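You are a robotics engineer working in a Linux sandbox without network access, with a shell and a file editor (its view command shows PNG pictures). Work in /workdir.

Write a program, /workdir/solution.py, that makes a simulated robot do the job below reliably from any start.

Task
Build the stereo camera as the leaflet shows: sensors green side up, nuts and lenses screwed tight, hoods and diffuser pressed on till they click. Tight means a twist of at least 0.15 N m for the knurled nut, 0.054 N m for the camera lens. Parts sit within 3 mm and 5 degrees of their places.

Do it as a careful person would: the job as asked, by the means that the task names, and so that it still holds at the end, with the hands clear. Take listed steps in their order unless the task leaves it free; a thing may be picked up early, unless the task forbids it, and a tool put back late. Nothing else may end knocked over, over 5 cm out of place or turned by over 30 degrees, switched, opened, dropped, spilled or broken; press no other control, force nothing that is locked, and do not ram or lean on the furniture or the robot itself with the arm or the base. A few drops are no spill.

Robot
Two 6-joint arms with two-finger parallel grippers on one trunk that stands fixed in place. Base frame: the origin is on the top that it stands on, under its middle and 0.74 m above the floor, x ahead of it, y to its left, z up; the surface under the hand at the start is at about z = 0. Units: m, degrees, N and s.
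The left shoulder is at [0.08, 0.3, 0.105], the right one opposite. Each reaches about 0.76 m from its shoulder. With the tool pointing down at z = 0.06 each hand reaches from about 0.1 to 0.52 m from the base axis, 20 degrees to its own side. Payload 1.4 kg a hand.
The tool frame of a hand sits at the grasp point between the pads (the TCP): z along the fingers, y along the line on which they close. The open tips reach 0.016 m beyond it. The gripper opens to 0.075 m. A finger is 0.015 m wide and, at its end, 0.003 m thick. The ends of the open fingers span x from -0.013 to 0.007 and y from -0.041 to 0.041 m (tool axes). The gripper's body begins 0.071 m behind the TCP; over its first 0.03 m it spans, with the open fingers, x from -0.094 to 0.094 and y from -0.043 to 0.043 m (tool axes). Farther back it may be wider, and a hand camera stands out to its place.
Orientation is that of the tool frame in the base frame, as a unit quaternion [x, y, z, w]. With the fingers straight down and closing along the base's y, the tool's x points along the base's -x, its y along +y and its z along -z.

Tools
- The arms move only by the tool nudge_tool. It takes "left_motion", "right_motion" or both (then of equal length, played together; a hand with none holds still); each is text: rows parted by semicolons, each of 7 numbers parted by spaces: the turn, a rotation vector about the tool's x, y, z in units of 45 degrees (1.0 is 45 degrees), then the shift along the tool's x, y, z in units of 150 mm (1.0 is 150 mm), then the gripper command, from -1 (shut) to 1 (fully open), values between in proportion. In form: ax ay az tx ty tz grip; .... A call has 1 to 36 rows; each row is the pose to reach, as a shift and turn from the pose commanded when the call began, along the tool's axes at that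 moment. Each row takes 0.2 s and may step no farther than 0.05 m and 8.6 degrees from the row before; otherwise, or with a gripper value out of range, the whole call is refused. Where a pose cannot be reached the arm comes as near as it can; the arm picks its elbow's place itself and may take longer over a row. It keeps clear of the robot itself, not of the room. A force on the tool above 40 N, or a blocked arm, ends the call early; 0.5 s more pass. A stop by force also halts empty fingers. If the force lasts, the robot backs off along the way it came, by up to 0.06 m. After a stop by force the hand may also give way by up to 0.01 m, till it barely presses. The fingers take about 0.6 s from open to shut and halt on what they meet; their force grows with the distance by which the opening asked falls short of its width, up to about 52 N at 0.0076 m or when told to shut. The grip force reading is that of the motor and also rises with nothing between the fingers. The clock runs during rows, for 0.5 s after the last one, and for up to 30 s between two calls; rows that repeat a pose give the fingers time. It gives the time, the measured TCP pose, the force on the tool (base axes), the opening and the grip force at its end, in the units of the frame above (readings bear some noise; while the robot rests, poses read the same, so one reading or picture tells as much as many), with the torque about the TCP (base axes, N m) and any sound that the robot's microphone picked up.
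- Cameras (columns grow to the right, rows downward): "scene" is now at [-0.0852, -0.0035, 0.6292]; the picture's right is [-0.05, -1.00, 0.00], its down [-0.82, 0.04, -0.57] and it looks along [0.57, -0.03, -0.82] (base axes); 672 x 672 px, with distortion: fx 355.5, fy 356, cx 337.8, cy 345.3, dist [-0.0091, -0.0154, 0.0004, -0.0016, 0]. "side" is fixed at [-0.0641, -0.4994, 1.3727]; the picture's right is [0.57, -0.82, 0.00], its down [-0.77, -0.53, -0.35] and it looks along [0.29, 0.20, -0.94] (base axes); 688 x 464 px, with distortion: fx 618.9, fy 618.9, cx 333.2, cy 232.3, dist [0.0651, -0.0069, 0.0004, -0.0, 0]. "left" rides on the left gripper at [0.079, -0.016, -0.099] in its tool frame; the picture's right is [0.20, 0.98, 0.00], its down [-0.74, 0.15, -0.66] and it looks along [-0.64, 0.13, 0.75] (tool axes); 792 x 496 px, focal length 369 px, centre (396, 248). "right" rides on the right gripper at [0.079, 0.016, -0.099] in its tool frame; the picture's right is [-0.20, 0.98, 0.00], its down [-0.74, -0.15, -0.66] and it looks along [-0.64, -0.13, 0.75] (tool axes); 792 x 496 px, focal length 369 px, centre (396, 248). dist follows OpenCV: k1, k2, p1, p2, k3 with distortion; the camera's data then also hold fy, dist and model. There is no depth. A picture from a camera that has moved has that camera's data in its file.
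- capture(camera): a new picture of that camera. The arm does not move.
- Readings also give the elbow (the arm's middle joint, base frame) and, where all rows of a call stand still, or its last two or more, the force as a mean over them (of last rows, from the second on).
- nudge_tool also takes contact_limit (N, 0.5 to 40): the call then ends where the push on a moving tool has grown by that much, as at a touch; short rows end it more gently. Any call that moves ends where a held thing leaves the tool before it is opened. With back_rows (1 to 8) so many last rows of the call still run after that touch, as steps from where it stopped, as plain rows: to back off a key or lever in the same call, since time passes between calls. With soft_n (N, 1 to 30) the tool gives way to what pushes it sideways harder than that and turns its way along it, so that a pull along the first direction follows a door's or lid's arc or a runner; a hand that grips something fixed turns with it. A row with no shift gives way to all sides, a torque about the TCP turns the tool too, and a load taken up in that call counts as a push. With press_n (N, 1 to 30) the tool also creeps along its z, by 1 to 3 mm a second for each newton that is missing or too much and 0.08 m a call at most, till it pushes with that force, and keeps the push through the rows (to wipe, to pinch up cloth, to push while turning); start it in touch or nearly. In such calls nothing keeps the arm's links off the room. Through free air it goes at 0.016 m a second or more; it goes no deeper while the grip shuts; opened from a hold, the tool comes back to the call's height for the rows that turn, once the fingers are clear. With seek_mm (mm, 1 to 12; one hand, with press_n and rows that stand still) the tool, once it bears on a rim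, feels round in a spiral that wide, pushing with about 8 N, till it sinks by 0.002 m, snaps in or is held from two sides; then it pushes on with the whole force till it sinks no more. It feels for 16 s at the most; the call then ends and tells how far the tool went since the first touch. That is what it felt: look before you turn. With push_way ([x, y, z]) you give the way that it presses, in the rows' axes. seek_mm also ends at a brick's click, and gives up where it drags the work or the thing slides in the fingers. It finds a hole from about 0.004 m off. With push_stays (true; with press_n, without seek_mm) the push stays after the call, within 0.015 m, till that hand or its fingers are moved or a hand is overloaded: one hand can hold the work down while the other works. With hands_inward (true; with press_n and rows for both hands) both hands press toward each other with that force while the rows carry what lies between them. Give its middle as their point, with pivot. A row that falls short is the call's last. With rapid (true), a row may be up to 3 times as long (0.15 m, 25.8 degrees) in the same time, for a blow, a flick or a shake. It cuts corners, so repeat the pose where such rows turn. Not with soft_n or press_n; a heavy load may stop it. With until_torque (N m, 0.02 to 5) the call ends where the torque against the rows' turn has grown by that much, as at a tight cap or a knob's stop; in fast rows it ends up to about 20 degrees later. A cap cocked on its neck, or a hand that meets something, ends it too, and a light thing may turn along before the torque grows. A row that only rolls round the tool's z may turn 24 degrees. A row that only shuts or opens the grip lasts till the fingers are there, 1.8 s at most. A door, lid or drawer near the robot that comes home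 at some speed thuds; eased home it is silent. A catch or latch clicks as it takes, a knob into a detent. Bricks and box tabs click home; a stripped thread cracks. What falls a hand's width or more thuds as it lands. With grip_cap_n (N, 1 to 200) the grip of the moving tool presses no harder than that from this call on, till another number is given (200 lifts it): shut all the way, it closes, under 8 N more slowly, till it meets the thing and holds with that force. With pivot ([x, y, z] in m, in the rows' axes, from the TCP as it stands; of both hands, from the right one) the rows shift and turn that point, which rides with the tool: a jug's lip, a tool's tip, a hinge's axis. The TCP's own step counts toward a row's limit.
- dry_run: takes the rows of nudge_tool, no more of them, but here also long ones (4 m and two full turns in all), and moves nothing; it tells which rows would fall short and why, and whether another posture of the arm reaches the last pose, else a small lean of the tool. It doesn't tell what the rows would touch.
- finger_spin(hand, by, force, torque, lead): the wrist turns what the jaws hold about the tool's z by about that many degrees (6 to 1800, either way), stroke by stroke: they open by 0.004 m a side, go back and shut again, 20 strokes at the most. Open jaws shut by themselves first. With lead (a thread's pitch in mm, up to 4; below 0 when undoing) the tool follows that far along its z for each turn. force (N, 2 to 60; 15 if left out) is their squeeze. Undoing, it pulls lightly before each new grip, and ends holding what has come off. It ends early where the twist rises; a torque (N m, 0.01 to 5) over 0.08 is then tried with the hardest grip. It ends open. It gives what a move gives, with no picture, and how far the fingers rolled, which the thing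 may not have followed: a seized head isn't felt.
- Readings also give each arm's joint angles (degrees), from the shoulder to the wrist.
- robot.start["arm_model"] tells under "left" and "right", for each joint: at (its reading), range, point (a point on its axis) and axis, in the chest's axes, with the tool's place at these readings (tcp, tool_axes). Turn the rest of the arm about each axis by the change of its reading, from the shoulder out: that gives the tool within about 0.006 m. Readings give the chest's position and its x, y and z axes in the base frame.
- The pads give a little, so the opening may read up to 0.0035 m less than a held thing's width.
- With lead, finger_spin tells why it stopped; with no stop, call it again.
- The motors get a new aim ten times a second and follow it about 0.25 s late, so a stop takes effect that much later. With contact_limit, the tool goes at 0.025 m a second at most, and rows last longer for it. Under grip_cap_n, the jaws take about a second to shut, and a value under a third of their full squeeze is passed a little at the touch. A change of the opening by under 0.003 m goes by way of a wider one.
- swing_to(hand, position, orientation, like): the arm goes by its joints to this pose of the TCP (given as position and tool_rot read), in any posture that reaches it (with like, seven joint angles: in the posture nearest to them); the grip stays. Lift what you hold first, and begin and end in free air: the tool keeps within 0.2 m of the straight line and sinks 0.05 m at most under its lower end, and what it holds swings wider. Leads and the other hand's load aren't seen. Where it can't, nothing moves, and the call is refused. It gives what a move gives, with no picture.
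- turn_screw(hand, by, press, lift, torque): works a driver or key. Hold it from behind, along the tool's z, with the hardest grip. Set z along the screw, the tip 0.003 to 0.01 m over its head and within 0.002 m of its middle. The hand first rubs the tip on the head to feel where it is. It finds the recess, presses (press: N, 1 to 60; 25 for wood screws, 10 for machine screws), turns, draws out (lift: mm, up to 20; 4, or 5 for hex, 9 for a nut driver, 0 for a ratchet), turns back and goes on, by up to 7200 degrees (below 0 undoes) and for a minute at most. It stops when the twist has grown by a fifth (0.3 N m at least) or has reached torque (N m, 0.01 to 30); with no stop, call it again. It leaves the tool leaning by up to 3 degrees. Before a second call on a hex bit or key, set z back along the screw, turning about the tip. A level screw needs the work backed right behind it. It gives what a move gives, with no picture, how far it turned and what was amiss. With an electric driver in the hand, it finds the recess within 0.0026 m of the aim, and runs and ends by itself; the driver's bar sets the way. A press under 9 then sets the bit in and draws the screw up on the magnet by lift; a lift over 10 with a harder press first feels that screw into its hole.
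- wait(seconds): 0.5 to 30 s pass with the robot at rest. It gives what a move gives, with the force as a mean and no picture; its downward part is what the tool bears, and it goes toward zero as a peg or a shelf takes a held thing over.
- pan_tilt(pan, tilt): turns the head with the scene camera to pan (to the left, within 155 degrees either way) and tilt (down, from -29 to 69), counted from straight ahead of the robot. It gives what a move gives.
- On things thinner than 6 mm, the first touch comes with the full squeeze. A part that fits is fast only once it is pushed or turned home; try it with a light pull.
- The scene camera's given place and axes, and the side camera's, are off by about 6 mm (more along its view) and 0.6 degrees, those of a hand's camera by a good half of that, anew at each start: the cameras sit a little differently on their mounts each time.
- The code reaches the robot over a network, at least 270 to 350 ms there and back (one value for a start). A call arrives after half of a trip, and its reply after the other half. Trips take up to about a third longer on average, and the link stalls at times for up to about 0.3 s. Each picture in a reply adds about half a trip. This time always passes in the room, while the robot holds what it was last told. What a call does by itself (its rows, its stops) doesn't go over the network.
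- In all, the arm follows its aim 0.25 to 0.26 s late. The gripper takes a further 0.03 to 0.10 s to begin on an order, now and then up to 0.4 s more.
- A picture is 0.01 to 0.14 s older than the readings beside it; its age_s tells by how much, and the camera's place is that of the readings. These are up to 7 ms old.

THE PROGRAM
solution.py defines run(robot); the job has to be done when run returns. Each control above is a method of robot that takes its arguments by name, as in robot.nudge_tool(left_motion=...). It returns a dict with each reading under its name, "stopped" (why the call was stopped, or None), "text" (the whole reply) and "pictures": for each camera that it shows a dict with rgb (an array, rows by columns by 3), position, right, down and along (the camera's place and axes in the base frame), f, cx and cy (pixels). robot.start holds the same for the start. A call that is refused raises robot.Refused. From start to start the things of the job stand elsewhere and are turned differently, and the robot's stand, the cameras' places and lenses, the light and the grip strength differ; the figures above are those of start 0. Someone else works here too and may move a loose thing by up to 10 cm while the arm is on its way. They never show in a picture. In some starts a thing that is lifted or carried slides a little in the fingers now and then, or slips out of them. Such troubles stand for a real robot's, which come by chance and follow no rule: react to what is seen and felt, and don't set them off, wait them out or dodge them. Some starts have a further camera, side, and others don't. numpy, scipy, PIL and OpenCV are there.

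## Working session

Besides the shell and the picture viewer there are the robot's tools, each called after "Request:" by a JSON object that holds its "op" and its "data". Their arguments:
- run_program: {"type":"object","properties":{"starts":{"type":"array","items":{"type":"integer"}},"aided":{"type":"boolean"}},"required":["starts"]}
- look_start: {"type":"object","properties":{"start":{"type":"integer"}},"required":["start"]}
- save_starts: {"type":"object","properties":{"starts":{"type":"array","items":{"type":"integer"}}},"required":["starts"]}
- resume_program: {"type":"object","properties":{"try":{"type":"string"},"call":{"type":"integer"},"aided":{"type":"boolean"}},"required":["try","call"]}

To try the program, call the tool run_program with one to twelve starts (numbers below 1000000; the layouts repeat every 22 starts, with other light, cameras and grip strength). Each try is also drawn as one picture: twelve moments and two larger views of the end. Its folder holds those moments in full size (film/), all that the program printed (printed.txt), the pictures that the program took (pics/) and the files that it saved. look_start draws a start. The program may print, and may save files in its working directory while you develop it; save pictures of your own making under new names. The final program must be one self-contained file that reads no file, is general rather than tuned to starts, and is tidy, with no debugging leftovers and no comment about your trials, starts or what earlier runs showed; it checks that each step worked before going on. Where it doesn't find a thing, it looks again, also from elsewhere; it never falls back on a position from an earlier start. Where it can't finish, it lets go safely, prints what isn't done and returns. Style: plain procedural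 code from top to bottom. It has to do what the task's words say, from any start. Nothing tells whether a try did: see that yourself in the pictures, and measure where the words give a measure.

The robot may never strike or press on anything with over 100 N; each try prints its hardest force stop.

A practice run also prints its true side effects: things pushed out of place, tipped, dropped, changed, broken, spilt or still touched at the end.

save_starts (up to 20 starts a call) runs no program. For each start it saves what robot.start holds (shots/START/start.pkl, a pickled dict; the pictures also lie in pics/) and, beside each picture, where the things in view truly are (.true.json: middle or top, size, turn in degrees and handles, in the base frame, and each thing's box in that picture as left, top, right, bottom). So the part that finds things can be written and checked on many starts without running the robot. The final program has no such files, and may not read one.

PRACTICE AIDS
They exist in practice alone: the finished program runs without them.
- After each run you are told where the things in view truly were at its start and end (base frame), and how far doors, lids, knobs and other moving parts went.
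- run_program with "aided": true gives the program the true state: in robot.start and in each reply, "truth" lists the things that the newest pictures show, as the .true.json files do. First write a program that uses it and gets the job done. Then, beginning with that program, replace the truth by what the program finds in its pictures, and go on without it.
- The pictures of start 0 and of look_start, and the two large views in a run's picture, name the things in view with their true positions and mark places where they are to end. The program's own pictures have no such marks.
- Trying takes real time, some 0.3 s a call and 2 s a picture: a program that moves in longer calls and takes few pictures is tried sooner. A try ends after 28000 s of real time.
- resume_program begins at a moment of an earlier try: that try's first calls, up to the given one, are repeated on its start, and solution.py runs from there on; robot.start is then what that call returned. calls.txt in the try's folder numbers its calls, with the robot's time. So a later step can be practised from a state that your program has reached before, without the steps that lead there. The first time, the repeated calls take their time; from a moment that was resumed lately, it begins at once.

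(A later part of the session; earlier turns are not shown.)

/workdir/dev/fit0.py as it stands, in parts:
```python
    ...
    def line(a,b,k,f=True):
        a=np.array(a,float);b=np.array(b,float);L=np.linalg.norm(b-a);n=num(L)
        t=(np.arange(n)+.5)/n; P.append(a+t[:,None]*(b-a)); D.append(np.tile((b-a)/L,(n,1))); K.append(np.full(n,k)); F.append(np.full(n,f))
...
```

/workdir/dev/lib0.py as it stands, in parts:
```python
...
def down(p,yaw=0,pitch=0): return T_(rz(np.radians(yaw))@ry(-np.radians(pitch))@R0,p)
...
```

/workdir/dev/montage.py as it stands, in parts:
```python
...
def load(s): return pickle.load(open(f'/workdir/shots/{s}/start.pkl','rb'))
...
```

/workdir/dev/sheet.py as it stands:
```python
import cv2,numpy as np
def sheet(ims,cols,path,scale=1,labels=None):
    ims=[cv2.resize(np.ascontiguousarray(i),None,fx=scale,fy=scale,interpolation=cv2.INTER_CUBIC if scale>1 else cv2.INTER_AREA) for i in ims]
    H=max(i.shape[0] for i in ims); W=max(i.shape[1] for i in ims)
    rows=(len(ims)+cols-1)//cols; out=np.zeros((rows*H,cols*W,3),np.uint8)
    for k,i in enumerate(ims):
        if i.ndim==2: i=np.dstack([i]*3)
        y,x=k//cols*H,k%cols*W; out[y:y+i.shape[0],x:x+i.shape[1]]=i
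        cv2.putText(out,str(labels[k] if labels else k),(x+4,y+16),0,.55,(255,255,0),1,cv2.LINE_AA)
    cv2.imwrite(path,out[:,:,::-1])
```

View /workdir/view/a.png

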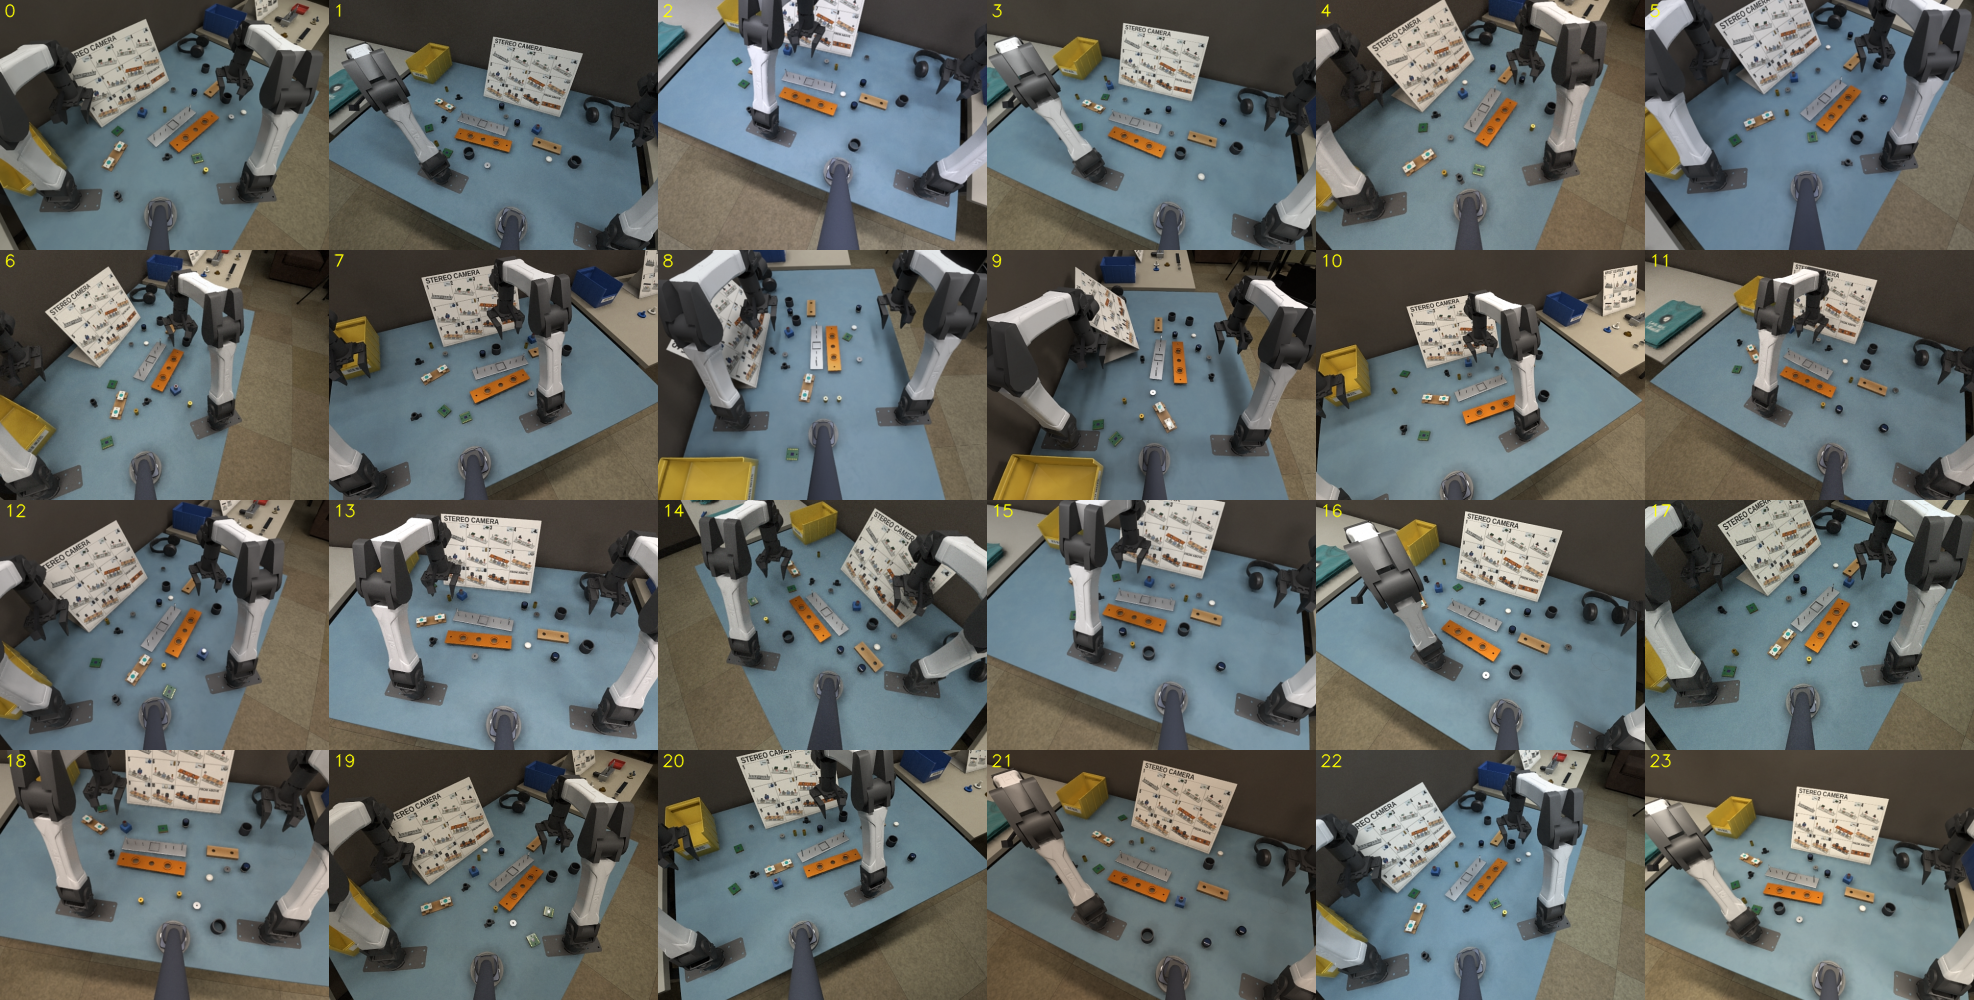

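```bash
mkdir -p /workdir/src; cd /workdir/src; cat > a_base.py <<'E'
"""Builds the stereo camera from its loose parts with two arms.

Lengths are in mm and angles in radians, except where the robot is spoken to.
Poses are 4 x 4 matrices. A part's frame has its origin in the middle of its
underside, z up and x along its long side.
"""
from types import SimpleNamespace as Record

import cv2
import numpy as np
from scipy.spatial.transform import Rotation

DEG = np.pi / 180


# ---------------------------------------------------------------- poses

def pose(x=0.0, y=0.0, z=0.0, yaw=0.0):
    c, s = np.cos(yaw), np.sin(yaw)
    return np.array([[c, -s, 0, x], [s, c, 0, y], [0, 0, 1, z], [0, 0, 0, 1.0]])


def frame(rotation, position):
    T = np.eye(4)
    T[:3, :3], T[:3, 3] = rotation, position
    return T


def inverse(T):
    return frame(T[:3, :3].T, -T[:3, :3].T @ T[:3, 3])


def turn(vector):
    return cv2.Rodrigues(np.array(vector, float))[0]


def twist(v):
    """The pose for a shift v[:3] and a rotation vector v[3:]."""
    return frame(turn(v[3:]), v[:3])


def untwist(T):
    return np.r_[T[:3, 3], Rotation.from_matrix(T[:3, :3]).as_rotvec()]


def apply(T, points):
    return np.asarray(points, float) @ T[:3, :3].T + T[:3, 3]


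def yaw_of(T):
    return np.arctan2(T[1, 0], T[0, 0])


def wrap(angle, period=2 * np.pi):
    return (angle + period / 2) % period - period / 2


def length(v):
    return np.linalg.norm(v, axis=-1)


def apart(A, B):
    """Distance and angle between two poses."""
    cosine = (np.sum(A[:3, :3] * B[:3, :3]) - 1) / 2
    return length(A[:3, 3] - B[:3, 3]), np.arccos(np.clip(cosine, -1, 1))


def raised(T, height):
    return pose(z=height) @ T


# ---------------------------------------------------------------- the arms

SIDE = {"left": 1, "right": -1}
DOWN = np.diag([-1.0, 1, -1, 1])
UPPER_ARM, FOREARM, WRIST_DROP = 264.0, np.array([245.0, 0, 60]), 74.0
WRIST_TO_TCP = np.array([44.0, 0, 166.3])
JOINT_RANGE = DEG * np.array([[-145, -85, -85, -176, -86, -116], [145, 115, 83, -3, 86, 116]])
TIP = 15.5  # the fingertips, beyond the TCP
ARM_ERROR = np.r_[np.full(6, 2 * DEG), np.full(4, 0.4 * DEG), 5, 5, 4, np.full(3, 0.6 * DEG)]


def arm_base(hand):
    return np.array([60.0, 300.0 * SIDE[hand], 105.0])


def chain(hand, q):
    """The tool's pose, and a point on and the direction of each joint's axis."""
    yawed = turn((0, 0, q[0]))
    upper, fore, wrist = (yawed @ turn((0, a, 0)) for a in np.cumsum(q[1:4]))
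    rolled = wrist @ turn((q[4], 0, 0))
    tool = rolled @ turn((0, 0, q[5])) @ DOWN[:3, :3]
    points = np.cumsum([arm_base(hand), 20 * yawed[:, 0], UPPER_ARM * upper[:, 2],
                        fore @ FOREARM, -WRIST_DROP * wrist[:, 2], (0, 0, 0)], axis=0)
    axes = np.array([(0, 0, 1), *[yawed[:, 1]] * 3, wrist[:, 0], rolled[:, 2]])
    return frame(tool, points[5] + tool @ WRIST_TO_TCP), points, axes


def joints_for(hand, T):
    """Joint angles that put the tool at T; NaN where the arm is too short."""
    d = T[:3, 3] - T[:3, :3] @ WRIST_TO_TCP - arm_base(hand)
    yaw = np.arctan2(d[1], d[0])
    M = turn((0, 0, -yaw)) @ T[:3, :3] @ DOWN[:3, :3]
    pitch = np.arctan2(M[0, 2], M[2, 2])
    x = np.hypot(d[0], d[1]) - 20 + WRIST_DROP * np.sin(pitch)
    z = d[2] + WRIST_DROP * np.cos(pitch)
    span = np.hypot(x, z)
    cosine = (UPPER_ARM ** 2 + span ** 2 - FOREARM @ FOREARM) / (2 * UPPER_ARM * span)
    if abs(cosine) > 0.995:
        return np.full(6, np.nan)
    upper = np.arctan2(x, z) - np.arccos(cosine)
    fore = np.arctan2(FOREARM[2], FOREARM[0]) - np.arctan2(z - UPPER_ARM * np.cos(upper),
                                                           x - UPPER_ARM * np.sin(upper))
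    return np.array([yaw, upper, fore - upper, pitch - fore,
                     -np.arcsin(np.clip(M[1, 2], -1, 1)), np.arctan2(M[1, 0], M[1, 1])])


def slack(q):
    """How far the nearest joint is from the end of its range."""
    return np.nan_to_num(np.min([q - JOINT_RANGE[0], JOINT_RANGE[1] - q]), nan=-9)


def gravity_load(hand, q):
    """Torque of the arm's weight (N m) on the four joints that bear it."""
    T, points, axes = chain(hand, q)
    middles = np.array([*(points[1:4] + points[2:5]) / 2, points[4],
                        points[4] + T[:3, :3] @ (10, 0, 70)])
    weights = np.outer([1.3, 1.0, 0.45, 0.35, 0.7], (0, 0, -0.00981))
    return np.array([axes[j] @ np.cross(middles[j - 1:] - points[j], weights[j - 1:]).sum(0)
                     for j in range(1, 5)])


def true_chain(arm, q, load):
    """chain() with the arm's errors: joint offsets, sag under load and its base's place."""
    T, points, axes = chain(arm.hand, q + arm.error[:6] + np.r_[0, arm.error[6:10] * load, 0])
    home = pose(*arm_base(arm.hand))
    base = home @ twist(arm.error[10:]) @ inverse(home)
    return base @ T, apply(base, points), axes @ base[:3, :3].T


def true_pose(arm, reading):
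    q = joints_for(arm.hand, reading)
    return true_chain(arm, q, gravity_load(arm.hand, q))[0]


def reading_for(arm, T):
    """What the tool reads when it truly is at T."""
    reading = T
    for _ in range(3):
        if np.isnan(joints_for(arm.hand, reading)[0]):
            break
        reading = reading @ inverse(true_pose(arm, reading)) @ T
    return reading


def tool_down(x, y, z, yaw, pitch=0.0):
    """Fingers down, leaning forward by pitch; at yaw 0 the hand's camera looks along +x."""
    return pose(x, y, z, yaw) @ twist((0, 0, 0, 0, -pitch, 0)) @ DOWN
E
cat > b_parts.py <<'E'


# ---------------------------------------------------------------- the parts

def box(x, y, z0, z1, half_x, half_y, top, side=None):
    return Record(kind="box", x=x, y=y, z0=z0, z1=z1, a=half_x, b=half_y, top=top, side=side or top)


def rod(x, y, z0, z1, radius, top, side=None):
    return Record(kind="rod", x=x, y=y, z0=z0, z1=z1, a=radius, b=radius, top=top, side=side or top)


def disc(x, z, radius, colour):
    return rod(x, 0, z, z, radius, colour)


def square(z, half, colour):
    return box(0, 0, z, z, half, half, colour)


def kind_of(name, shape, rest=0.0, period=None):
    return Record(name=name, shape=shape, rest=rest, period=period,
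                  height=max(e.z1 for e in shape))


KINDS = {k.name: k for k in [
    kind_of("back plate", [box(0, 0, 1.3, 7.3, 125.6, 27.5, "steel"), box(0, 0, 7.3, 12, 20, 20, "steel"),
                           square(12, 17.3, "steel"),
                           *[rod(x, 0, 7.3, 23.5, 1.5, "steel") for x in (-75, -45, 45, 75)],
                           *[rod(x, 0, 7.3, 53.5, 2.5, "steel") for x in (-108, 108)]], period=np.pi),
    kind_of("sensor board", [box(0, 0, 0, 8, 20, 18, "green", "brown"), square(8, 5, "dark"),
                             disc(-15, 8, 1.9, "dark"), disc(15, 8, 1.9, "dark")], period=np.pi),
    kind_of("light filter", [box(0, 0, 0, 4, 20, 12, "white"), disc(0, 4, 8, "teal"),
                             disc(-15, 4, 1.9, "white"), disc(15, 4, 1.9, "white")], rest=14, period=np.pi),
    kind_of("lens holder", [box(0, 0, 0, 3.7, 20, 7, "dark"), disc(-15, 3.7, 1.85, "dark"),
                            disc(15, 3.7, 1.85, "dark"), rod(0, 0, 0, 24, 10.5, "dark"),
                            disc(0, 24, 6.27, "dark")], period=np.pi),
    kind_of("projector", [box(0, 0, 0, 25.6, 17, 17, "blue"), rod(0, 0, 25.6, 46, 8.9, "dark")],
            period=np.pi / 2),
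    kind_of("spacer", [rod(0, 0, 0, 29, 8, "brass"), disc(0, 29, 2.7, "dark")]),
    kind_of("front plate", [box(0, 0, 0, 5, 126, 27.8, "orange"), disc(0, 5, 9.9, "dark"),
                            *[e for s in (-1, 1) for e in (disc(108 * s, 5, 3.2, "dark"),
                                                           rod(60 * s, 0, 5, 9, 17.9, "orange"),
                                                           disc(60 * s, 9, 15.4, "orange"))]],
            rest=14, period=np.pi),
    kind_of("nut", [rod(0, 0, 5, 15, 12, "steel"), disc(0, 15, 2.5, "dark")]),
    kind_of("lens", [rod(0, 0, 6, 33, 14, "dark"), disc(0, 33, 10, "glass")]),
    kind_of("hood", [rod(0, 0, 0, 36, 21.4, "dark"), disc(0, 36, 18, "dark")]),
    kind_of("diffuser", [rod(0, 0, 0, 12.2, 12.1, "white")]),
]}


def shifted(shape, x, z):
    return [Record(**{**vars(e), "x": e.x + x, "z0": e.z0 + z, "z1": e.z1 + z}) for e in shape]
E
cat > c_edges.py <<'E'


# ---------------------------------------------------------------- fitting shapes to pictures

# The outline of the finger on the +y side, in tool axes, counted from its pad.
FINGER = np.array([(6.41, 23.47, -50.25), (6.52, 7.54, -12.58), (6.35, 2.7, 15.07),
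                   (5.04, 0.3, 15.51), (-6.63, -0.33, 12.81), (-49.33, 2.16, -35.04)])


def project(view, points):
    """Pixels and depths of points."""
    X = apply(view.inverse, points)
    depth = np.maximum(X[..., 2], 1.0)
    return X[..., :2] / depth[..., None] * view.f + view.centre, depth


def place_camera(view, T):
    view.pose, view.inverse = T, inverse(T)


def on_level(view, pixels, z):
    """Where the rays through pixels meet the height z."""
    rays = (np.asarray(pixels, float) - view.centre) / view.f
    rays = np.concatenate([rays, np.ones_like(rays[..., :1])], -1) @ view.pose[:3, :3].T
    eye = view.pose[:3, 3]
    return eye + rays * ((z - eye[2]) / np.minimum(rays[..., 2:], -1e-3))


def segment(a, b, step):
    a, b = np.array(a, float), np.array(b, float)
    count = max(3, int(length(b - a) / step))
    along = (np.arange(count)[:, None] + 0.5) / count
    return np.hstack([a + along * (b - a), np.tile((b - a) / length(b - a), (count, 1))])


def outline(shape, eye, step):
    """Points on a shape's edges and contours as seen from eye, each with its tangent."""
    out = []
    for e in shape:
        levels = {e.z0, e.z1}
        if e.kind == "box":
            corners = [(e.x + i * e.a, e.y + j * e.b) for i, j in ((-1, -1), (1, -1), (1, 1), (-1, 1))]
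            out += [segment((*corners[i - 1], z), (*corners[i], z), step) for i in range(4) for z in levels]
            uprights = corners
        else:
            angles = np.linspace(0, 2 * np.pi, max(10, int(2 * np.pi * e.a / step)), endpoint=False)
            c, s, o = np.cos(angles), np.sin(angles), 0 * angles
            if e.a > 2.6 or e.z0 == e.z1:
                out += [np.c_[e.x + e.a * c, e.y + e.a * s, o + z, -s, c, o] for z in levels]
            toward = np.arctan2(eye[1] - e.y, eye[0] - e.x)
            aside = np.arccos(min(1, e.a / np.hypot(eye[0] - e.x, eye[1] - e.y)))
            uprights = [(e.x + e.a * np.cos(a), e.y + e.a * np.sin(a)) for a in (toward - aside, toward + aside)]
        if e.z1 - e.z0 > 7:
            out += [segment((*p, e.z0), (*p, e.z1), step) for p in uprights]
    return np.vstack(out)


def hidden(shape, eye, points, grow=-0.15):
    """Which points lie behind the solids of a shape."""
    out = np.zeros(len(points), bool)
    d = eye - points + 1e-9
    for e in shape:
        if e.z0 == e.z1:
            continue
        offset = points[:, :2] - (e.x, e.y)
        spans = [((e.z0 - grow - points[:, 2]) / d[:, 2], (e.z1 + grow - points[:, 2]) / d[:, 2])]
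        if e.kind == "box":
            spans += [((-h - grow - offset[:, i]) / d[:, i], (h + grow - offset[:, i]) / d[:, i])
                      for i, h in enumerate((e.a, e.b))]
        else:
            A, B = (d[:, :2] ** 2).sum(1), (offset * d[:, :2]).sum(1)
            root = np.sqrt(np.maximum(B * B - A * ((offset ** 2).sum(1) - (e.a + grow) ** 2), 0))
            spans.append(((-B - root) / A, (-B + root) / A))
        spans = np.sort(spans, axis=1)
        out |= np.minimum(spans[:, 1].min(0), 1) > np.maximum(spans[:, 0].max(0), 0)
    return out


def in_picture(view, pixels):
    """Which pixels lie in the picture and are not covered by the robot."""
    rows, columns = view.covered.shape
    u, v = np.round(pixels).astype(int).T
    inside = (u > 3) & (u < columns - 4) & (v > 3) & (v < rows - 4)
    return inside & ~view.covered[np.clip(v, 0, rows - 1), np.clip(u, 0, columns - 1)]


def with_normals(view, T, edges):
    pixels = project(view, apply(T, edges[:, :3]))[0]
    tangents = project(view, apply(T, edges[:, :3] + 0.1 * edges[:, 3:]))[0] - pixels
    return edges[:, :3], pixels, tangents[:, ::-1] * (-1, 1) / (length(tangents)[:, None] + 1e-9)


def visible_edges(view, shape, T, others=(), spacing=4.0):
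    """The visible edge points of a shape at T: in its own frame, as pixels, and their normals."""
    eye = view.pose[:3, 3]
    own_eye = apply(inverse(T), eye)
    edges = outline(shape, own_eye, spacing * max(project(view, T[:3, 3])[1], 120) / view.f)
    pixels, depth = project(view, apply(T, edges[:, :3]))
    edges = edges[in_picture(view, pixels) & (depth > 30)]
    edges = edges[~hidden(shape, own_eye, edges[:, :3])]
    for other, U in others:
        edges = edges[~hidden(other, apply(inverse(U), eye), apply(inverse(U) @ T, edges[:, :3]))]
    return with_normals(view, T, edges)


def nearest_edges(view, pixels, normals, reach):
    """For each pixel: how far along its normal the picture has an edge, and how clear it is."""
    steps = np.arange(-reach - 1.5, reach + 1.6, 0.5)
    profile = 0
    for aside in (-1.2, 0, 1.2):
        at = ((pixels + aside * normals[:, ::-1] * (-1, 1))[:, None]
              + steps[:, None] * normals[:, None]).astype(np.float32)
        profile = profile + cv2.remap(view.smooth, at, None, cv2.INTER_LINEAR,
                                      borderMode=cv2.BORDER_REPLICATE) / 3
    slope, steps = length(profile[:, 2:] - profile[:, :-2]), steps[2:-2]
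    before, here, after = slope[:, :-2], slope[:, 1:-1], slope[:, 2:]
    merit = ((here >= before) & (here > after)) * np.minimum(here, 20) * np.exp(-(steps / reach) ** 2)
    best = np.arange(len(pixels)), merit.argmax(1)
    a, b, c = before[best], here[best], after[best]
    found = merit[best] > 0
    return (found * (steps[best[1]] + 0.25 * (a - c) / np.minimum(a - 2 * b + c, -1e-6)),
            found * np.clip((b - 2) / 6, 0, 1))


def pixel_slopes(view, T, points):
    """How the pixels of points change with a twist of their frame T (N x 2 x 6)."""
    X = apply(view.inverse @ T, points)
    J = np.zeros((len(X), 2, 3))
    J[:, 0, 0] = J[:, 1, 1] = view.f / X[:, 2]
    J[:, :, 2] = -view.f * X[:, :2] / X[:, 2:] ** 2
    J = J @ (view.inverse @ T)[:3, :3]
    return np.concatenate([J, np.cross(points[:, None], J)], axis=2)


def best_shift(view, pixels, normals, reach):
    """The shift within reach that lays most of the edge points on edges of the picture."""
    corner = np.floor(pixels.min(0)).astype(int) - reach - 2
    size = np.ceil(pixels.max(0)).astype(int) + reach + 3 - corner
    patch = cv2.warpAffine(view.smooth, np.float32([[1, 0, -corner[0]], [0, 1, -corner[1]]]),
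                           tuple(size), borderMode=cv2.BORDER_REPLICATE)
    gx, gy = cv2.Sobel(patch, -1, 1, 0) / 8, cv2.Sobel(patch, -1, 0, 1) / 8
    xx, xy, yy = (gx * gx).sum(2), (gx * gy).sum(2), (gy * gy).sum(2)
    bins = np.round(np.arctan2(normals[:, 1], normals[:, 0]) / np.pi * 8).astype(int) % 8
    score = np.zeros((2 * reach + 1, 2 * reach + 1), np.float32)
    for k in set(bins):
        c, s = np.cos(k * np.pi / 8), np.sin(k * np.pi / 8)
        across = c * c * xx + 2 * c * s * xy + s * s * yy
        strength = np.clip(np.sqrt(np.maximum(2 * across - xx - yy, 0)) / 7, 0, 1).astype(np.float32)
        strength = cv2.GaussianBlur(strength, (0, 0), 1.2)
        for u, v in np.round(pixels[bins == k]).astype(int) - corner - reach:
            score += strength[v:v + 2 * reach + 1, u:u + 2 * reach + 1]
    v, u = np.unravel_index(score.argmax(), score.shape)
    return np.array([u - reach, v - reach]), score.max() / len(pixels)


def fit_edges(view, edges_at, T, sigma, search=0, reaches=(4, 3, 2, 2, 1.5)):
    """Moves T, by about sigma in its own axes, till the edges_at(T) lie on the picture's.

    Returns the pose, the share of the edges that was found, and the pose's covariance.
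    """
    prior, start = np.diag(1 / np.square(sigma)), T
    support, covariance = 0.0, np.diag(np.square(sigma))
    for reach in ([None] if search else []) + list(reaches):
        points, pixels, normals = edges_at(T)
        if len(points) < 12:
            return start, 0.0, covariance
        if reach is None:
            offsets, clear = normals @ best_shift(view, pixels, normals, search)[0], np.ones(len(points))
        else:
            offsets, clear = nearest_edges(view, pixels, normals, reach)
        J = np.einsum("ni,nij->nj", normals, pixel_slopes(view, T, points))
        step, drift = np.zeros(6), untwist(inverse(start) @ T)
        for _ in range(4):
            weights = clear / (1 + ((offsets - J @ step) / (0.35 * (reach or 99))) ** 2)
            weights = weights * 6 * min(1, 40 / len(points))
            covariance = np.linalg.inv(J.T @ (J * weights[:, None]) + prior)
            step = covariance @ (J.T @ (weights * offsets) - prior @ drift)
        T = T @ twist(step)
        support = np.mean((np.abs(offsets - J @ step) < 1.0) & (clear > 0.25))
    return T, support, covariance


def fit_shape(view, shape, T, sigma, others=(), **options):
    return fit_edges(view, lambda U: visible_edges(view, shape, U, others), T, sigma, **options)


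def finger_points(opening, side):
    return (FINGER + (0, opening / 2, 0)) * (1, side, 1)


def finger_edges(view, opening, T):
    lines = [finger_points(opening, side) for side in (-1, 1)]
    edges = np.vstack([segment(a, b, 1.2) for line in lines for a, b in zip(line, line[1:])])
    return with_normals(view, T, edges[edges[:, 2] > -25])


def gripper_mask(view, tool, opening):
    """The pixels that a hand's own gripper covers in its camera."""
    mask = np.zeros(view.smooth.shape[:2], np.uint8)
    body = [(x, y, z) for x in (-60, 12) for y in (-48, 48) for z in (-75, -58)]
    for points in (finger_points(opening, -1), finger_points(opening, 1), body):
        corners = project(view, apply(tool, points))[0]
        cv2.fillConvexPoly(mask, cv2.convexHull(np.round(corners).astype(np.int32)), 1)
    return cv2.dilate(mask, np.ones((7, 7), np.uint8)) > 0
E
cd /workdir/dev; python - <<'E'
import pickle,numpy as np,cv2
from sheet import sheet
L=pickle.load(open('/workdir/runs/006_start18/log.pkl','rb'))
ims=[e['pic']['rgb'] for h in L for e in L[h] if e['kind']=='cap']
sheet([ims[0],ims[2],ims[5],ims[9]],2,'/workdir/view/a.png',0.8)
E
```

```text
(no output)
```

View /workdir/view/a.png

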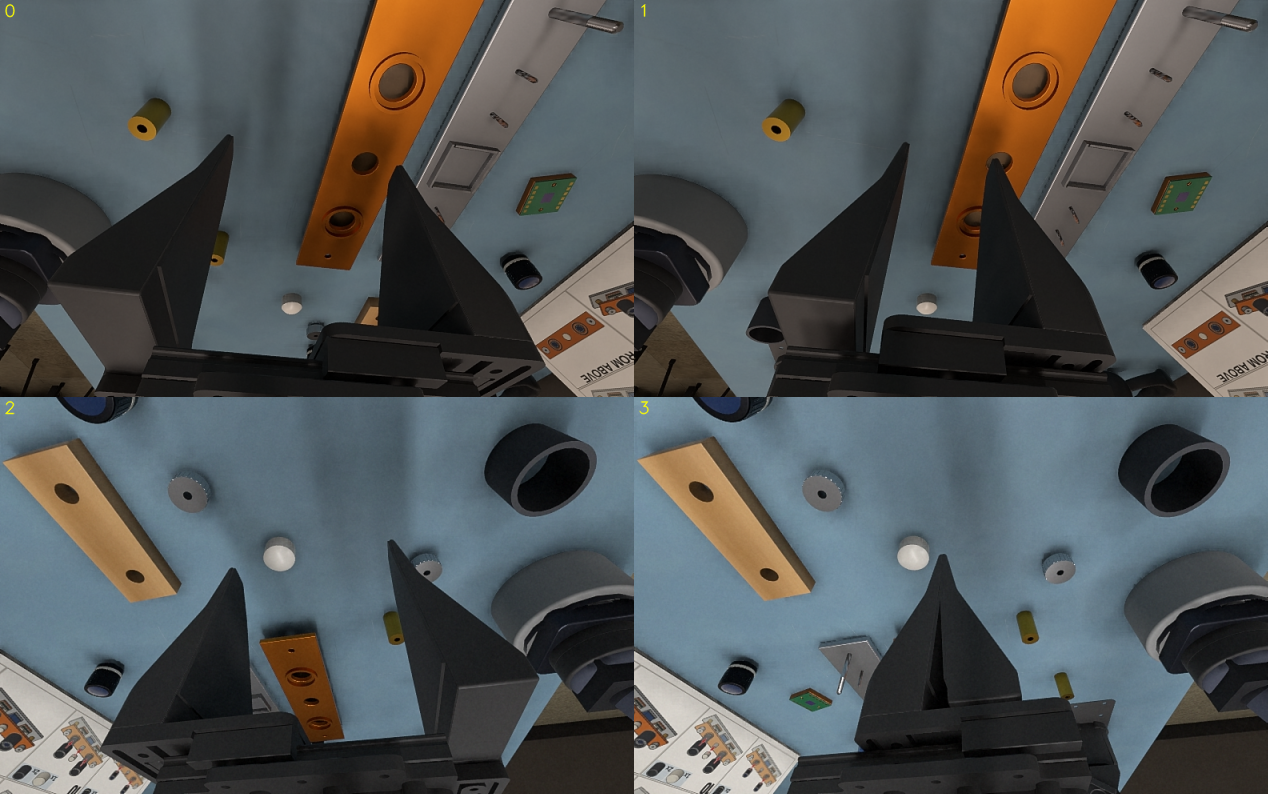

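```bash
cd /workdir/src; wc -l *; cat a_base.py b_parts.py c_edges.py > /tmp/t.py; cd /tmp; python - <<'E'
import sys; sys.path.insert(0,'/workdir/dev')
import t, lib0, numpy as np, time, pickle
q=np.array([.3,.2,-.1,-1.3,.2,.5])
T=t.chain('left',q)[0]; U=lib0.fk('left',q); print(abs(T[:3,3]-U[:3,3]*1000).max(),abs(T[:3,:3]-U[:3,:3]).max(), t.joints_for('left',T)-q)
a=time.time()
for i in range(200): t.chain('left',q)
print((time.time()-a)/200); a=time.time()
for i in range(200): t.joints_for('left',T)
print((time.time()-a)/200, t.gravity_load('left',q))
print(t.tool_down(0,0,0,.3,.4)[:3,:3]-lib0.down([0,0,0],np.degrees(.3),np.degrees(.4))[:3,:3])
d=pickle.load(open('/workdir/shots/0/start.pkl','rb')); print(d.keys()); print({k:v for k,v in d['pictures']['left'].items() if k!='rgb'})
E
```

```text
  158 a_base.py
   54 b_parts.py
  204 c_edges.py
  416 total
5.684341886080802e-14 1.1102230246251565e-16 [ 0. -0.  0.  0. -0. -0.]
5.795121192932129e-05
2.6814937591552734e-05 [ 7.8072  6.1864  1.286  -0.0229]
[[ 0.  0. -0.]
 [ 0.  0. -0.]
 [ 0.  0.  0.]]
dict_keys(['stopped', 'text', 'time', 'left_position', 'left_tool_rot', 'left_ft_force', 'left_wrist_torque', 'left_opening', 'left_grip_force', 'left_joint angles', 'left_elbow', 'right_position', 'right_tool_rot', 'right_ft_force', 'right_wrist_torque', 'right_opening', 'right_grip_force', 'right_joint angles', 'right_elbow', 'chest position', 'chest axes', 'head pan, tilt', 'pictures', 'arm_model'])
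{'position': array([0.2279, 0.281 , 0.218 ]), 'right': array([-0.2031,  0.9791, -0.005 ]), 'down': array([0.7379, 0.1564, 0.6566]), 'along': array([ 0.6437,  0.1297, -0.7542]), 'f': 369.3, 'cx': 396.0, 'cy': 248.0, 'age_s': 0.037}
```

```bash
cd /workdir/src; cat > d_motion.py <<'E'


# ---------------------------------------------------------------- moving

def note(world, reply):
    """Keeps the readings of a reply."""
    for hand, arm in world.arms.items():
        arm.reading = frame(Rotation.from_quat(reply[hand + "_tool_rot"]).as_matrix(),
                            1000 * np.array(reply[hand + "_position"]))
        arm.opening = 1000 * reply[hand + "_opening"]
        arm.force = np.array(reply[hand + "_ft_force"])
    return reply


def tool_pose(arm):
    return true_pose(arm, arm.reading)


def play(world, arm, commands, opening=None, **options):
    """Plays commanded poses as rows; the reply's "cut" tells whether they ended early."""
    if opening is not None:
        arm.grip = np.clip(opening / 37.5 - 1, -1, 1)
    for first in range(0, len(commands), 36):
        steps = [untwist(inverse(arm.command) @ T) for T in commands[first:first + 36]]
        rows = "; ".join(" ".join(f"{v:.6f}" for v in (*s[3:] / (45 * DEG), *s[:3] / 150, arm.grip))
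                         for s in steps)
        reply = note(world, world.robot.nudge_tool(**{arm.hand + "_motion": rows}, **options))
        reply["cut"] = bool(reply["stopped"]) or any("out of reach" in key for key in reply)
        arm.command = arm.reading if reply["cut"] else commands[first:first + 36][-1]
        if reply["cut"]:
            break
    return reply


def straight(A, B, step=25.0, angle=6 * DEG):
    """Poses on the straight way from A to B, without A."""
    distance, turned = apart(A, B)
    count = max(1, int(np.ceil(max(distance / step, turned / angle))))
    rotation = untwist(inverse(A) @ B)[3:]
    return [frame(A[:3, :3] @ turn(rotation * t), A[:3, 3] + t * (B[:3, 3] - A[:3, 3]))
            for t in np.arange(1, count + 1) / count]


def by_joints(hand, qa, qb):
    """Poses on the way from one set of joint angles to another, without the first."""
    fine = [chain(hand, qa + t * (qb - qa))[0] for t in np.linspace(0, 1, 13)]
    distance, turned = np.max([apart(A, B) for A, B in zip(fine, fine[1:])], axis=0) * 12
    count = max(1, int(np.ceil(max(distance / 40, turned / (7.5 * DEG)))))
    return [chain(hand, qa + t * (qb - qa))[0] for t in np.arange(1, count + 1) / count]


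def glide(world, arm, goal, step=25.0, opening=None, **options):
    """A straight move to a true pose."""
    return play(world, arm, straight(arm.command, reading_for(arm, goal), step), opening, **options)


def shift(world, arm, goal, step=25.0, gain=1.0, opening=None, **options):
    """Changes the command by what the tool lacks to a true pose."""
    lack = untwist(inverse(arm.reading) @ reading_for(arm, goal))
    return play(world, arm, straight(arm.command, arm.command @ twist(gain * lack), step), opening, **options)


def settle(world, arm, goal, point=(0, 0, TIP), within=0.5, tries=6):
    """Corrects the command till a point of the tool stands where it does at the goal."""
    for attempt in range(tries + 1):
        now = tool_pose(arm)
        off = apply(goal, point) - apply(now, point)
        if length(off * (1, 1, 0.5)) < within and apart(now, goal)[1] < 0.7 * DEG:
            return True
        if attempt < tries:
            shift(world, arm, goal, gain=0.8)
    return False


def set_opening(world, arm, opening, **options):
    return play(world, arm, [arm.command], opening, **options)
E
cat > e_views.py <<'E'


# ---------------------------------------------------------------- pictures and calibration

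def given_pose(picture):
    axes = np.c_[picture["right"], picture["down"], picture["along"]]
    return frame(Rotation.from_matrix(axes).as_matrix(), 1000 * np.array(picture["position"]))


def camera_motion(shot):
    """Where a shot's camera stood, and how that moves with each of its errors (shift, turn)."""
    owner = shot.owner
    if owner.hand is None:
        T = shot.given @ twist(owner.error)
        axes, centre = T[:3, :3].T, T[:3, 3]
        return T, np.block([[axes, 0 * axes], [np.cross(centre, axes), axes]])
    tool, points, axes = true_chain(owner, shot.q, shot.load)
    joints, unit = np.c_[np.cross(points, axes), axes], np.eye(3)
    return tool @ owner.mount, np.block([[joints], [joints[1:5] * shot.load[:, None]], [unit, 0 * unit],
                                         [np.cross(arm_base(owner.hand), unit), unit]])


def refresh(view):
    """Brings a view up to date with the calibration."""
    place_camera(view, camera_motion(view.shot)[0])
    if view.shot.owner.hand:
        view.tool = view.pose @ inverse(view.shot.owner.mount)
        view.covered = gripper_mask(view, view.tool, view.opening)
    return view


def look(world, owner):
    """Takes a picture with an arm's camera or with the head's."""
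    name = owner.hand or "scene"
    picture = world.robot.capture(camera=name)["pictures"][name]
    rgb, f, centre = picture["rgb"], picture["f"], np.array([picture["cx"], picture["cy"]]) - 0.5
    if "dist" in picture:
        lens = [np.array([[f, 0, centre[0]], [0, fy, centre[1]], [0, 0, 1]]) for fy in (picture["fy"], f)]
        rgb = cv2.undistort(rgb, lens[0], np.array(picture["dist"]), None, lens[1])
    shot = Record(owner=owner, given=given_pose(picture), f=f, centre=centre)
    view = Record(shot=shot, rgb=rgb, f=f, centre=centre, covered=np.zeros(rgb.shape[:2], bool),
                  smooth=cv2.GaussianBlur(np.sqrt(rgb.astype(np.float32) + 8) * 16, (0, 0), 0.7))
    if owner.hand:
        shot.q = joints_for(owner.hand, shot.given @ inverse(owner.given_mount))
        shot.load = gravity_load(owner.hand, shot.q)
        view.opening = owner.opening
    return refresh(view)


def add_sighting(world, view, thing, T):
    """Records that a thing on the table shows as if it stood at T."""
    points = np.array([[0, 0, 0.7 * thing.kind.height]])
    if "plate" in thing.kind.name:
        points = visible_edges(view, thing.kind.shape, T)[0]
        points = points[np.argsort(points[:, 0])[np.linspace(0, len(points) - 1, 6).astype(int)]]
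    for point, pixel in zip(points, project(view, apply(T, points))[0]):
        world.sightings.append(Record(shot=view.shot, spot=thing.spot, point=point, pixel=pixel))


def calibrate(world, rounds=3):
    """Finds the errors of arms and head, and the things' places, that best explain all sightings."""
    seen = world.sightings
    owners = [*world.arms.values(), world.head]
    spots = list({id(s.spot): s.spot for s in seen}.values())
    shots = {id(s.shot): s.shot for s in seen}
    sizes = [len(o.error) for o in owners] + [3] * len(spots)
    columns = {id(item): np.arange(end - size, end)
               for item, size, end in zip(owners + spots, sizes, np.cumsum(sizes))}
    prior = np.concatenate([o.sigma for o in owners] + [(200, 200, 0.5)] * len(spots)) ** -2.0
    f = np.array([s.shot.f for s in seen])
    measured = np.array([s.pixel - s.shot.centre for s in seen]) / f[:, None]
    for number in range(rounds):
        cameras = {key: camera_motion(shot) for key, shot in shots.items()}
        C = np.array([cameras[id(s.shot)][0] for s in seen])
        X = np.array([apply(s.spot.pose, s.point) for s in seen])
        moves = np.zeros((len(seen), 3, len(prior)))
        for s, x, move in zip(seen, X, moves):
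            motion, arm = cameras[id(s.shot)][1], x - s.spot.pose[:3, 3]
            skew = np.array([[0, -x[2], x[1]], [x[2], 0, -x[0]], [-x[1], x[0], 0]])
            move[:, columns[id(s.shot.owner)]] = skew @ motion[:, 3:].T - motion[:, :3].T
            move[:2, columns[id(s.spot)]] = (1, 0, -arm[1]), (0, 1, arm[0])
        local = np.einsum("nji,nj->ni", C[:, :3, :3], X - C[:, :3, 3])
        moves = np.einsum("nji,njk->nik", C[:, :3, :3], moves)
        expected = local[:, :2] / local[:, 2:]
        noise = np.hypot(0.0025, 0.4 / local[:, 2:])
        misfit = (measured - expected) / noise
        J = (moves[:, :2] - expected[:, :, None] * moves[:, 2:]) / (local[:, 2:] * noise)[:, :, None]
        weights = np.repeat(1 / (1 + (length(misfit) / (2 * 2 ** (rounds - 1 - number))) ** 2), 2)
        J, errors = J.reshape(-1, len(prior)), np.concatenate([o.error for o in owners] + [np.zeros(3 * len(spots))])
        step = np.linalg.solve(J.T @ (J * weights[:, None]) + np.diag(prior),
                               J.T @ (weights * misfit.ravel()) - prior * errors)
        for owner in owners:
            owner.error = owner.error + step[columns[id(owner)]]
        for spot in spots:
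            dx, dy, dyaw = step[columns[id(spot)]]
            spot.pose = pose(dx, dy) @ spot.pose @ pose(yaw=dyaw)
    return length(misfit)


def calibrate_mount(arm, view):
    """Finds the camera's place on the hand from the fingers' outline; False if that is not clear."""
    sigma = (3, 3, 3, 0.3 * DEG, 0.3 * DEG, 0.3 * DEG)
    back = inverse(arm.mount)
    fits = [fit_edges(view, lambda T: finger_edges(view, view.opening, T @ back), view.pose @ pose(z=depth),
                      np.multiply(sigma, (1, 1, 1.5, 1, 1, 1)), search=25) for depth in (-6, 0, 6)]
    return fits


def new_world(robot):
    start = robot.start
    world = Record(robot=robot, things=[], sightings=[], arms={},
                   head=Record(hand=None, error=np.zeros(6), sigma=np.r_[5, 5, 8, np.full(3, 0.6 * DEG)]))
    for hand in SIDE:
        world.arms[hand] = Record(hand=hand, error=np.zeros(16), sigma=ARM_ERROR, grip=1.0, held=None)
    note(world, start)
    for hand, arm in world.arms.items():
        arm.command = arm.reading
        arm.mount = arm.given_mount = inverse(arm.reading) @ given_pose(start["pictures"][hand])
    return world
E
python - <<'E'
import re
s=open('/workdir/src/e_views.py').read()
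a=s.index('def calibrate_mount'); b=s.index('def new_world')
s=s[:a]+'''def calibrate_mount(arm, view):
    """Finds the camera's place on the hand from the fingers' outline; False if that is not clear."""
    sigma = (3, 3, 3, 0.3 * DEG, 0.3 * DEG, 0.3 * DEG)
    fits = [fit_edges(view, lambda T: finger_edges(view, view.opening, T),
                      twist([*depth * view.pose[:3, 2], 0, 0, 0]) @ view.tool, sigma, search=25)
            for depth in (-6, 0, 6)]
    tool, support, _ = max(fits, key=lambda fit: fit[1])
    if support > 0.7:
        arm.mount = inverse(tool) @ view.pose
    return support


'''+s[b:]
open('/workdir/src/e_views.py','w').write(s)
E
cat > /workdir/dev/build.py <<'E'
import glob,sys
src=''.join(open(f).read() for f in sorted(glob.glob('/workdir/src/*.py')))
open('/workdir/dev/core.py','w').write(src)
if len(sys.argv)>1: open('/workdir/solution.py','w').write(src)
E
cat > /workdir/dev/tm.py <<'E'
import pickle,numpy as np,cv2
from core import *
import core
from sheet import sheet
np.set_printoptions(precision=2,suppress=True,linewidth=170)
class Fake:
    def __init__(s,d): s.start=d
    def capture(s,camera): return s.start
ims=[]
for st in range(40):
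    d=pickle.load(open(f'/workdir/shots/{st}/start.pkl','rb')); w=new_world(Fake(d)); o=''
    for h,a in w.arms.items():
        v=look(w,a); 
        if st<1: im=v.rgb.copy(); im[v.covered]=im[v.covered]//2+np.uint8([100,0,0]); ims.append(im)
        su=calibrate_mount(a,v); o+=f' {h} {su:.2f} {(a.mount-a.given_mount)[:3,3]}'
    print(st,o)
sheet(ims,2,'/workdir/view/a.png',0.7)
E
cd /workdir/dev; python build.py; python tm.py
```

```text
0  left 0.92 [ 0.2  -0.87  1.04] right 0.96 [-6.19 -2.78  0.98]
1  left 0.98 [ 3.27  2.02 -2.6 ] right 0.95 [ 1.46  2.88 -4.16]
2  left 0.97 [-0.68  2.48 -2.63] right 0.90 [ 2.56 -0.03 -0.24]
3  left 0.97 [ 0.83  0.39 -4.37] right 0.94 [-0.68  2.61 -6.12]
4  left 0.89 [ 2.17 -3.06  3.71] right 0.91 [1.54 0.34 4.27]
5  left 0.93 [5.   0.42 0.27] right 0.95 [ 1.44 -0.07  4.79]
6  left 0.97 [ 0.23 -2.87  0.28] right 0.97 [-3.43 -2.7   4.46]
7  left 0.97 [ 5.9   1.18 -3.34] right 0.97 [-2.58 -1.19  1.59]
8  left 0.89 [0.92 2.19 4.7 ] right 0.97 [0.79 2.93 0.4 ]
9  left 0.95 [-2.42  2.03  0.06] right 0.96 [-2.24 -2.87  3.78]
10  left 0.97 [-0.44 -4.97 -1.88] right 0.98 [ 4.46 -1.27 -0.69]
11  left 0.94 [-0.02  1.55  3.35] right 0.96 [ 3.26 -2.76 -0.86]
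12  left 0.93 [-3.38 -2.12  2.97] right 0.97 [ 1.28 -2.1  -2.51]
13  left 0.97 [0.21 1.24 0.4 ] right 0.97 [ 2.73  0.96 -3.35]
14  left 0.94 [-1.08  0.3   1.58] right 0.93 [ 4.15  2.44 -2.44]
15  left 0.96 [ 1.1  -2.23 -1.91] right 0.92 [-2.58 -2.02  7.77]
16  left 0.97 [0.39 0.91 1.63] right 0.95 [-3.58 -1.02  1.78]
17  left 0.94 [-2.18 -2.91 -2.25] right 0.96 [ 0.17 -3.52  0.82]
18  left 0.98 [-3.17  2.01 -0.75] right 0.98 [ 3.65  4.53 -6.15]
19  left 0.93 [-1.93 -0.16  0.69] right 0.97 [ 5.6  -0.12 -2.83]
20  left 0.97 [ 6.68 -0.34  1.17] right 0.97 [-6.03 -3.22  1.74]
21  left 0.97 [ 1.03 -1.28  3.75] right 0.97 [ 6.21  1.15 -3.55]
22  left 0.94 [ 5.71 -3.21 -3.28] right 0.97 [ 0.55 -2.2  -2.89]
23  left 0.96 [ 2.87 -2.85  0.16] right 0.91 [ 1.64 -0.34 -2.13]
24  left 0.98 [ 2.7   0.7  -0.59] right 0.95 [-2.28 -4.54  2.58]
25  left 0.97 [-3.39 -1.59  2.67] right 0.94 [-2.57  1.13 -3.52]
26  left 0.91 [ 2.84 -3.05 -3.48] right 0.97 [-1.12 -2.3  -2.4 ]
27  left 0.93 [-0.07 -1.89  7.19] right 0.97 [ 0.8   0.81 -2.38]
28  left 0.95 [ 0.8  -0.61 -3.21] right 0.95 [ 5.72  1.59 -6.23]
29  left 0.98 [ 5.88  0.7  -4.  ] right 0.98 [ 3.56 -3.77 -2.81]
30  left 0.88 [ 4.54  1.27 -2.93] right 0.94 [ 1.09 -0.25  0.66]
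31  left 0.91 [2.93 0.84 1.28] right 0.94 [0.6  0.82 0.18]
32  left 0.95 [-1.41 -1.93  2.12] right 0.97 [-0.47 -1.17 -0.93]
33  left 0.97 [1.69 4.28 1.32] right 0.92 [ 2.26  3.63 -0.53]
34  left 0.97 [-3.17  0.83  4.94] right 0.96 [ 1.84  0.49 -6.58]
35  left 0.95 [-3.75  4.27  3.34] right 0.97 [ 5.42  0.73 -1.02]
36  left 0.97 [-0.52  3.07 -1.  ] right 0.95 [4.81 0.72 1.86]
37  left 0.95 [0.3  4.11 0.45] right 0.94 [-0.33  6.11  0.11]
38  left 0.98 [ 3.7  -0.19 -7.28] right 0.95 [ 0.31 -3.32 -1.32]
39  left 0.96 [ 1.17 -0.15  3.82] right 0.96 [-4.21 -4.42  4.75]
```

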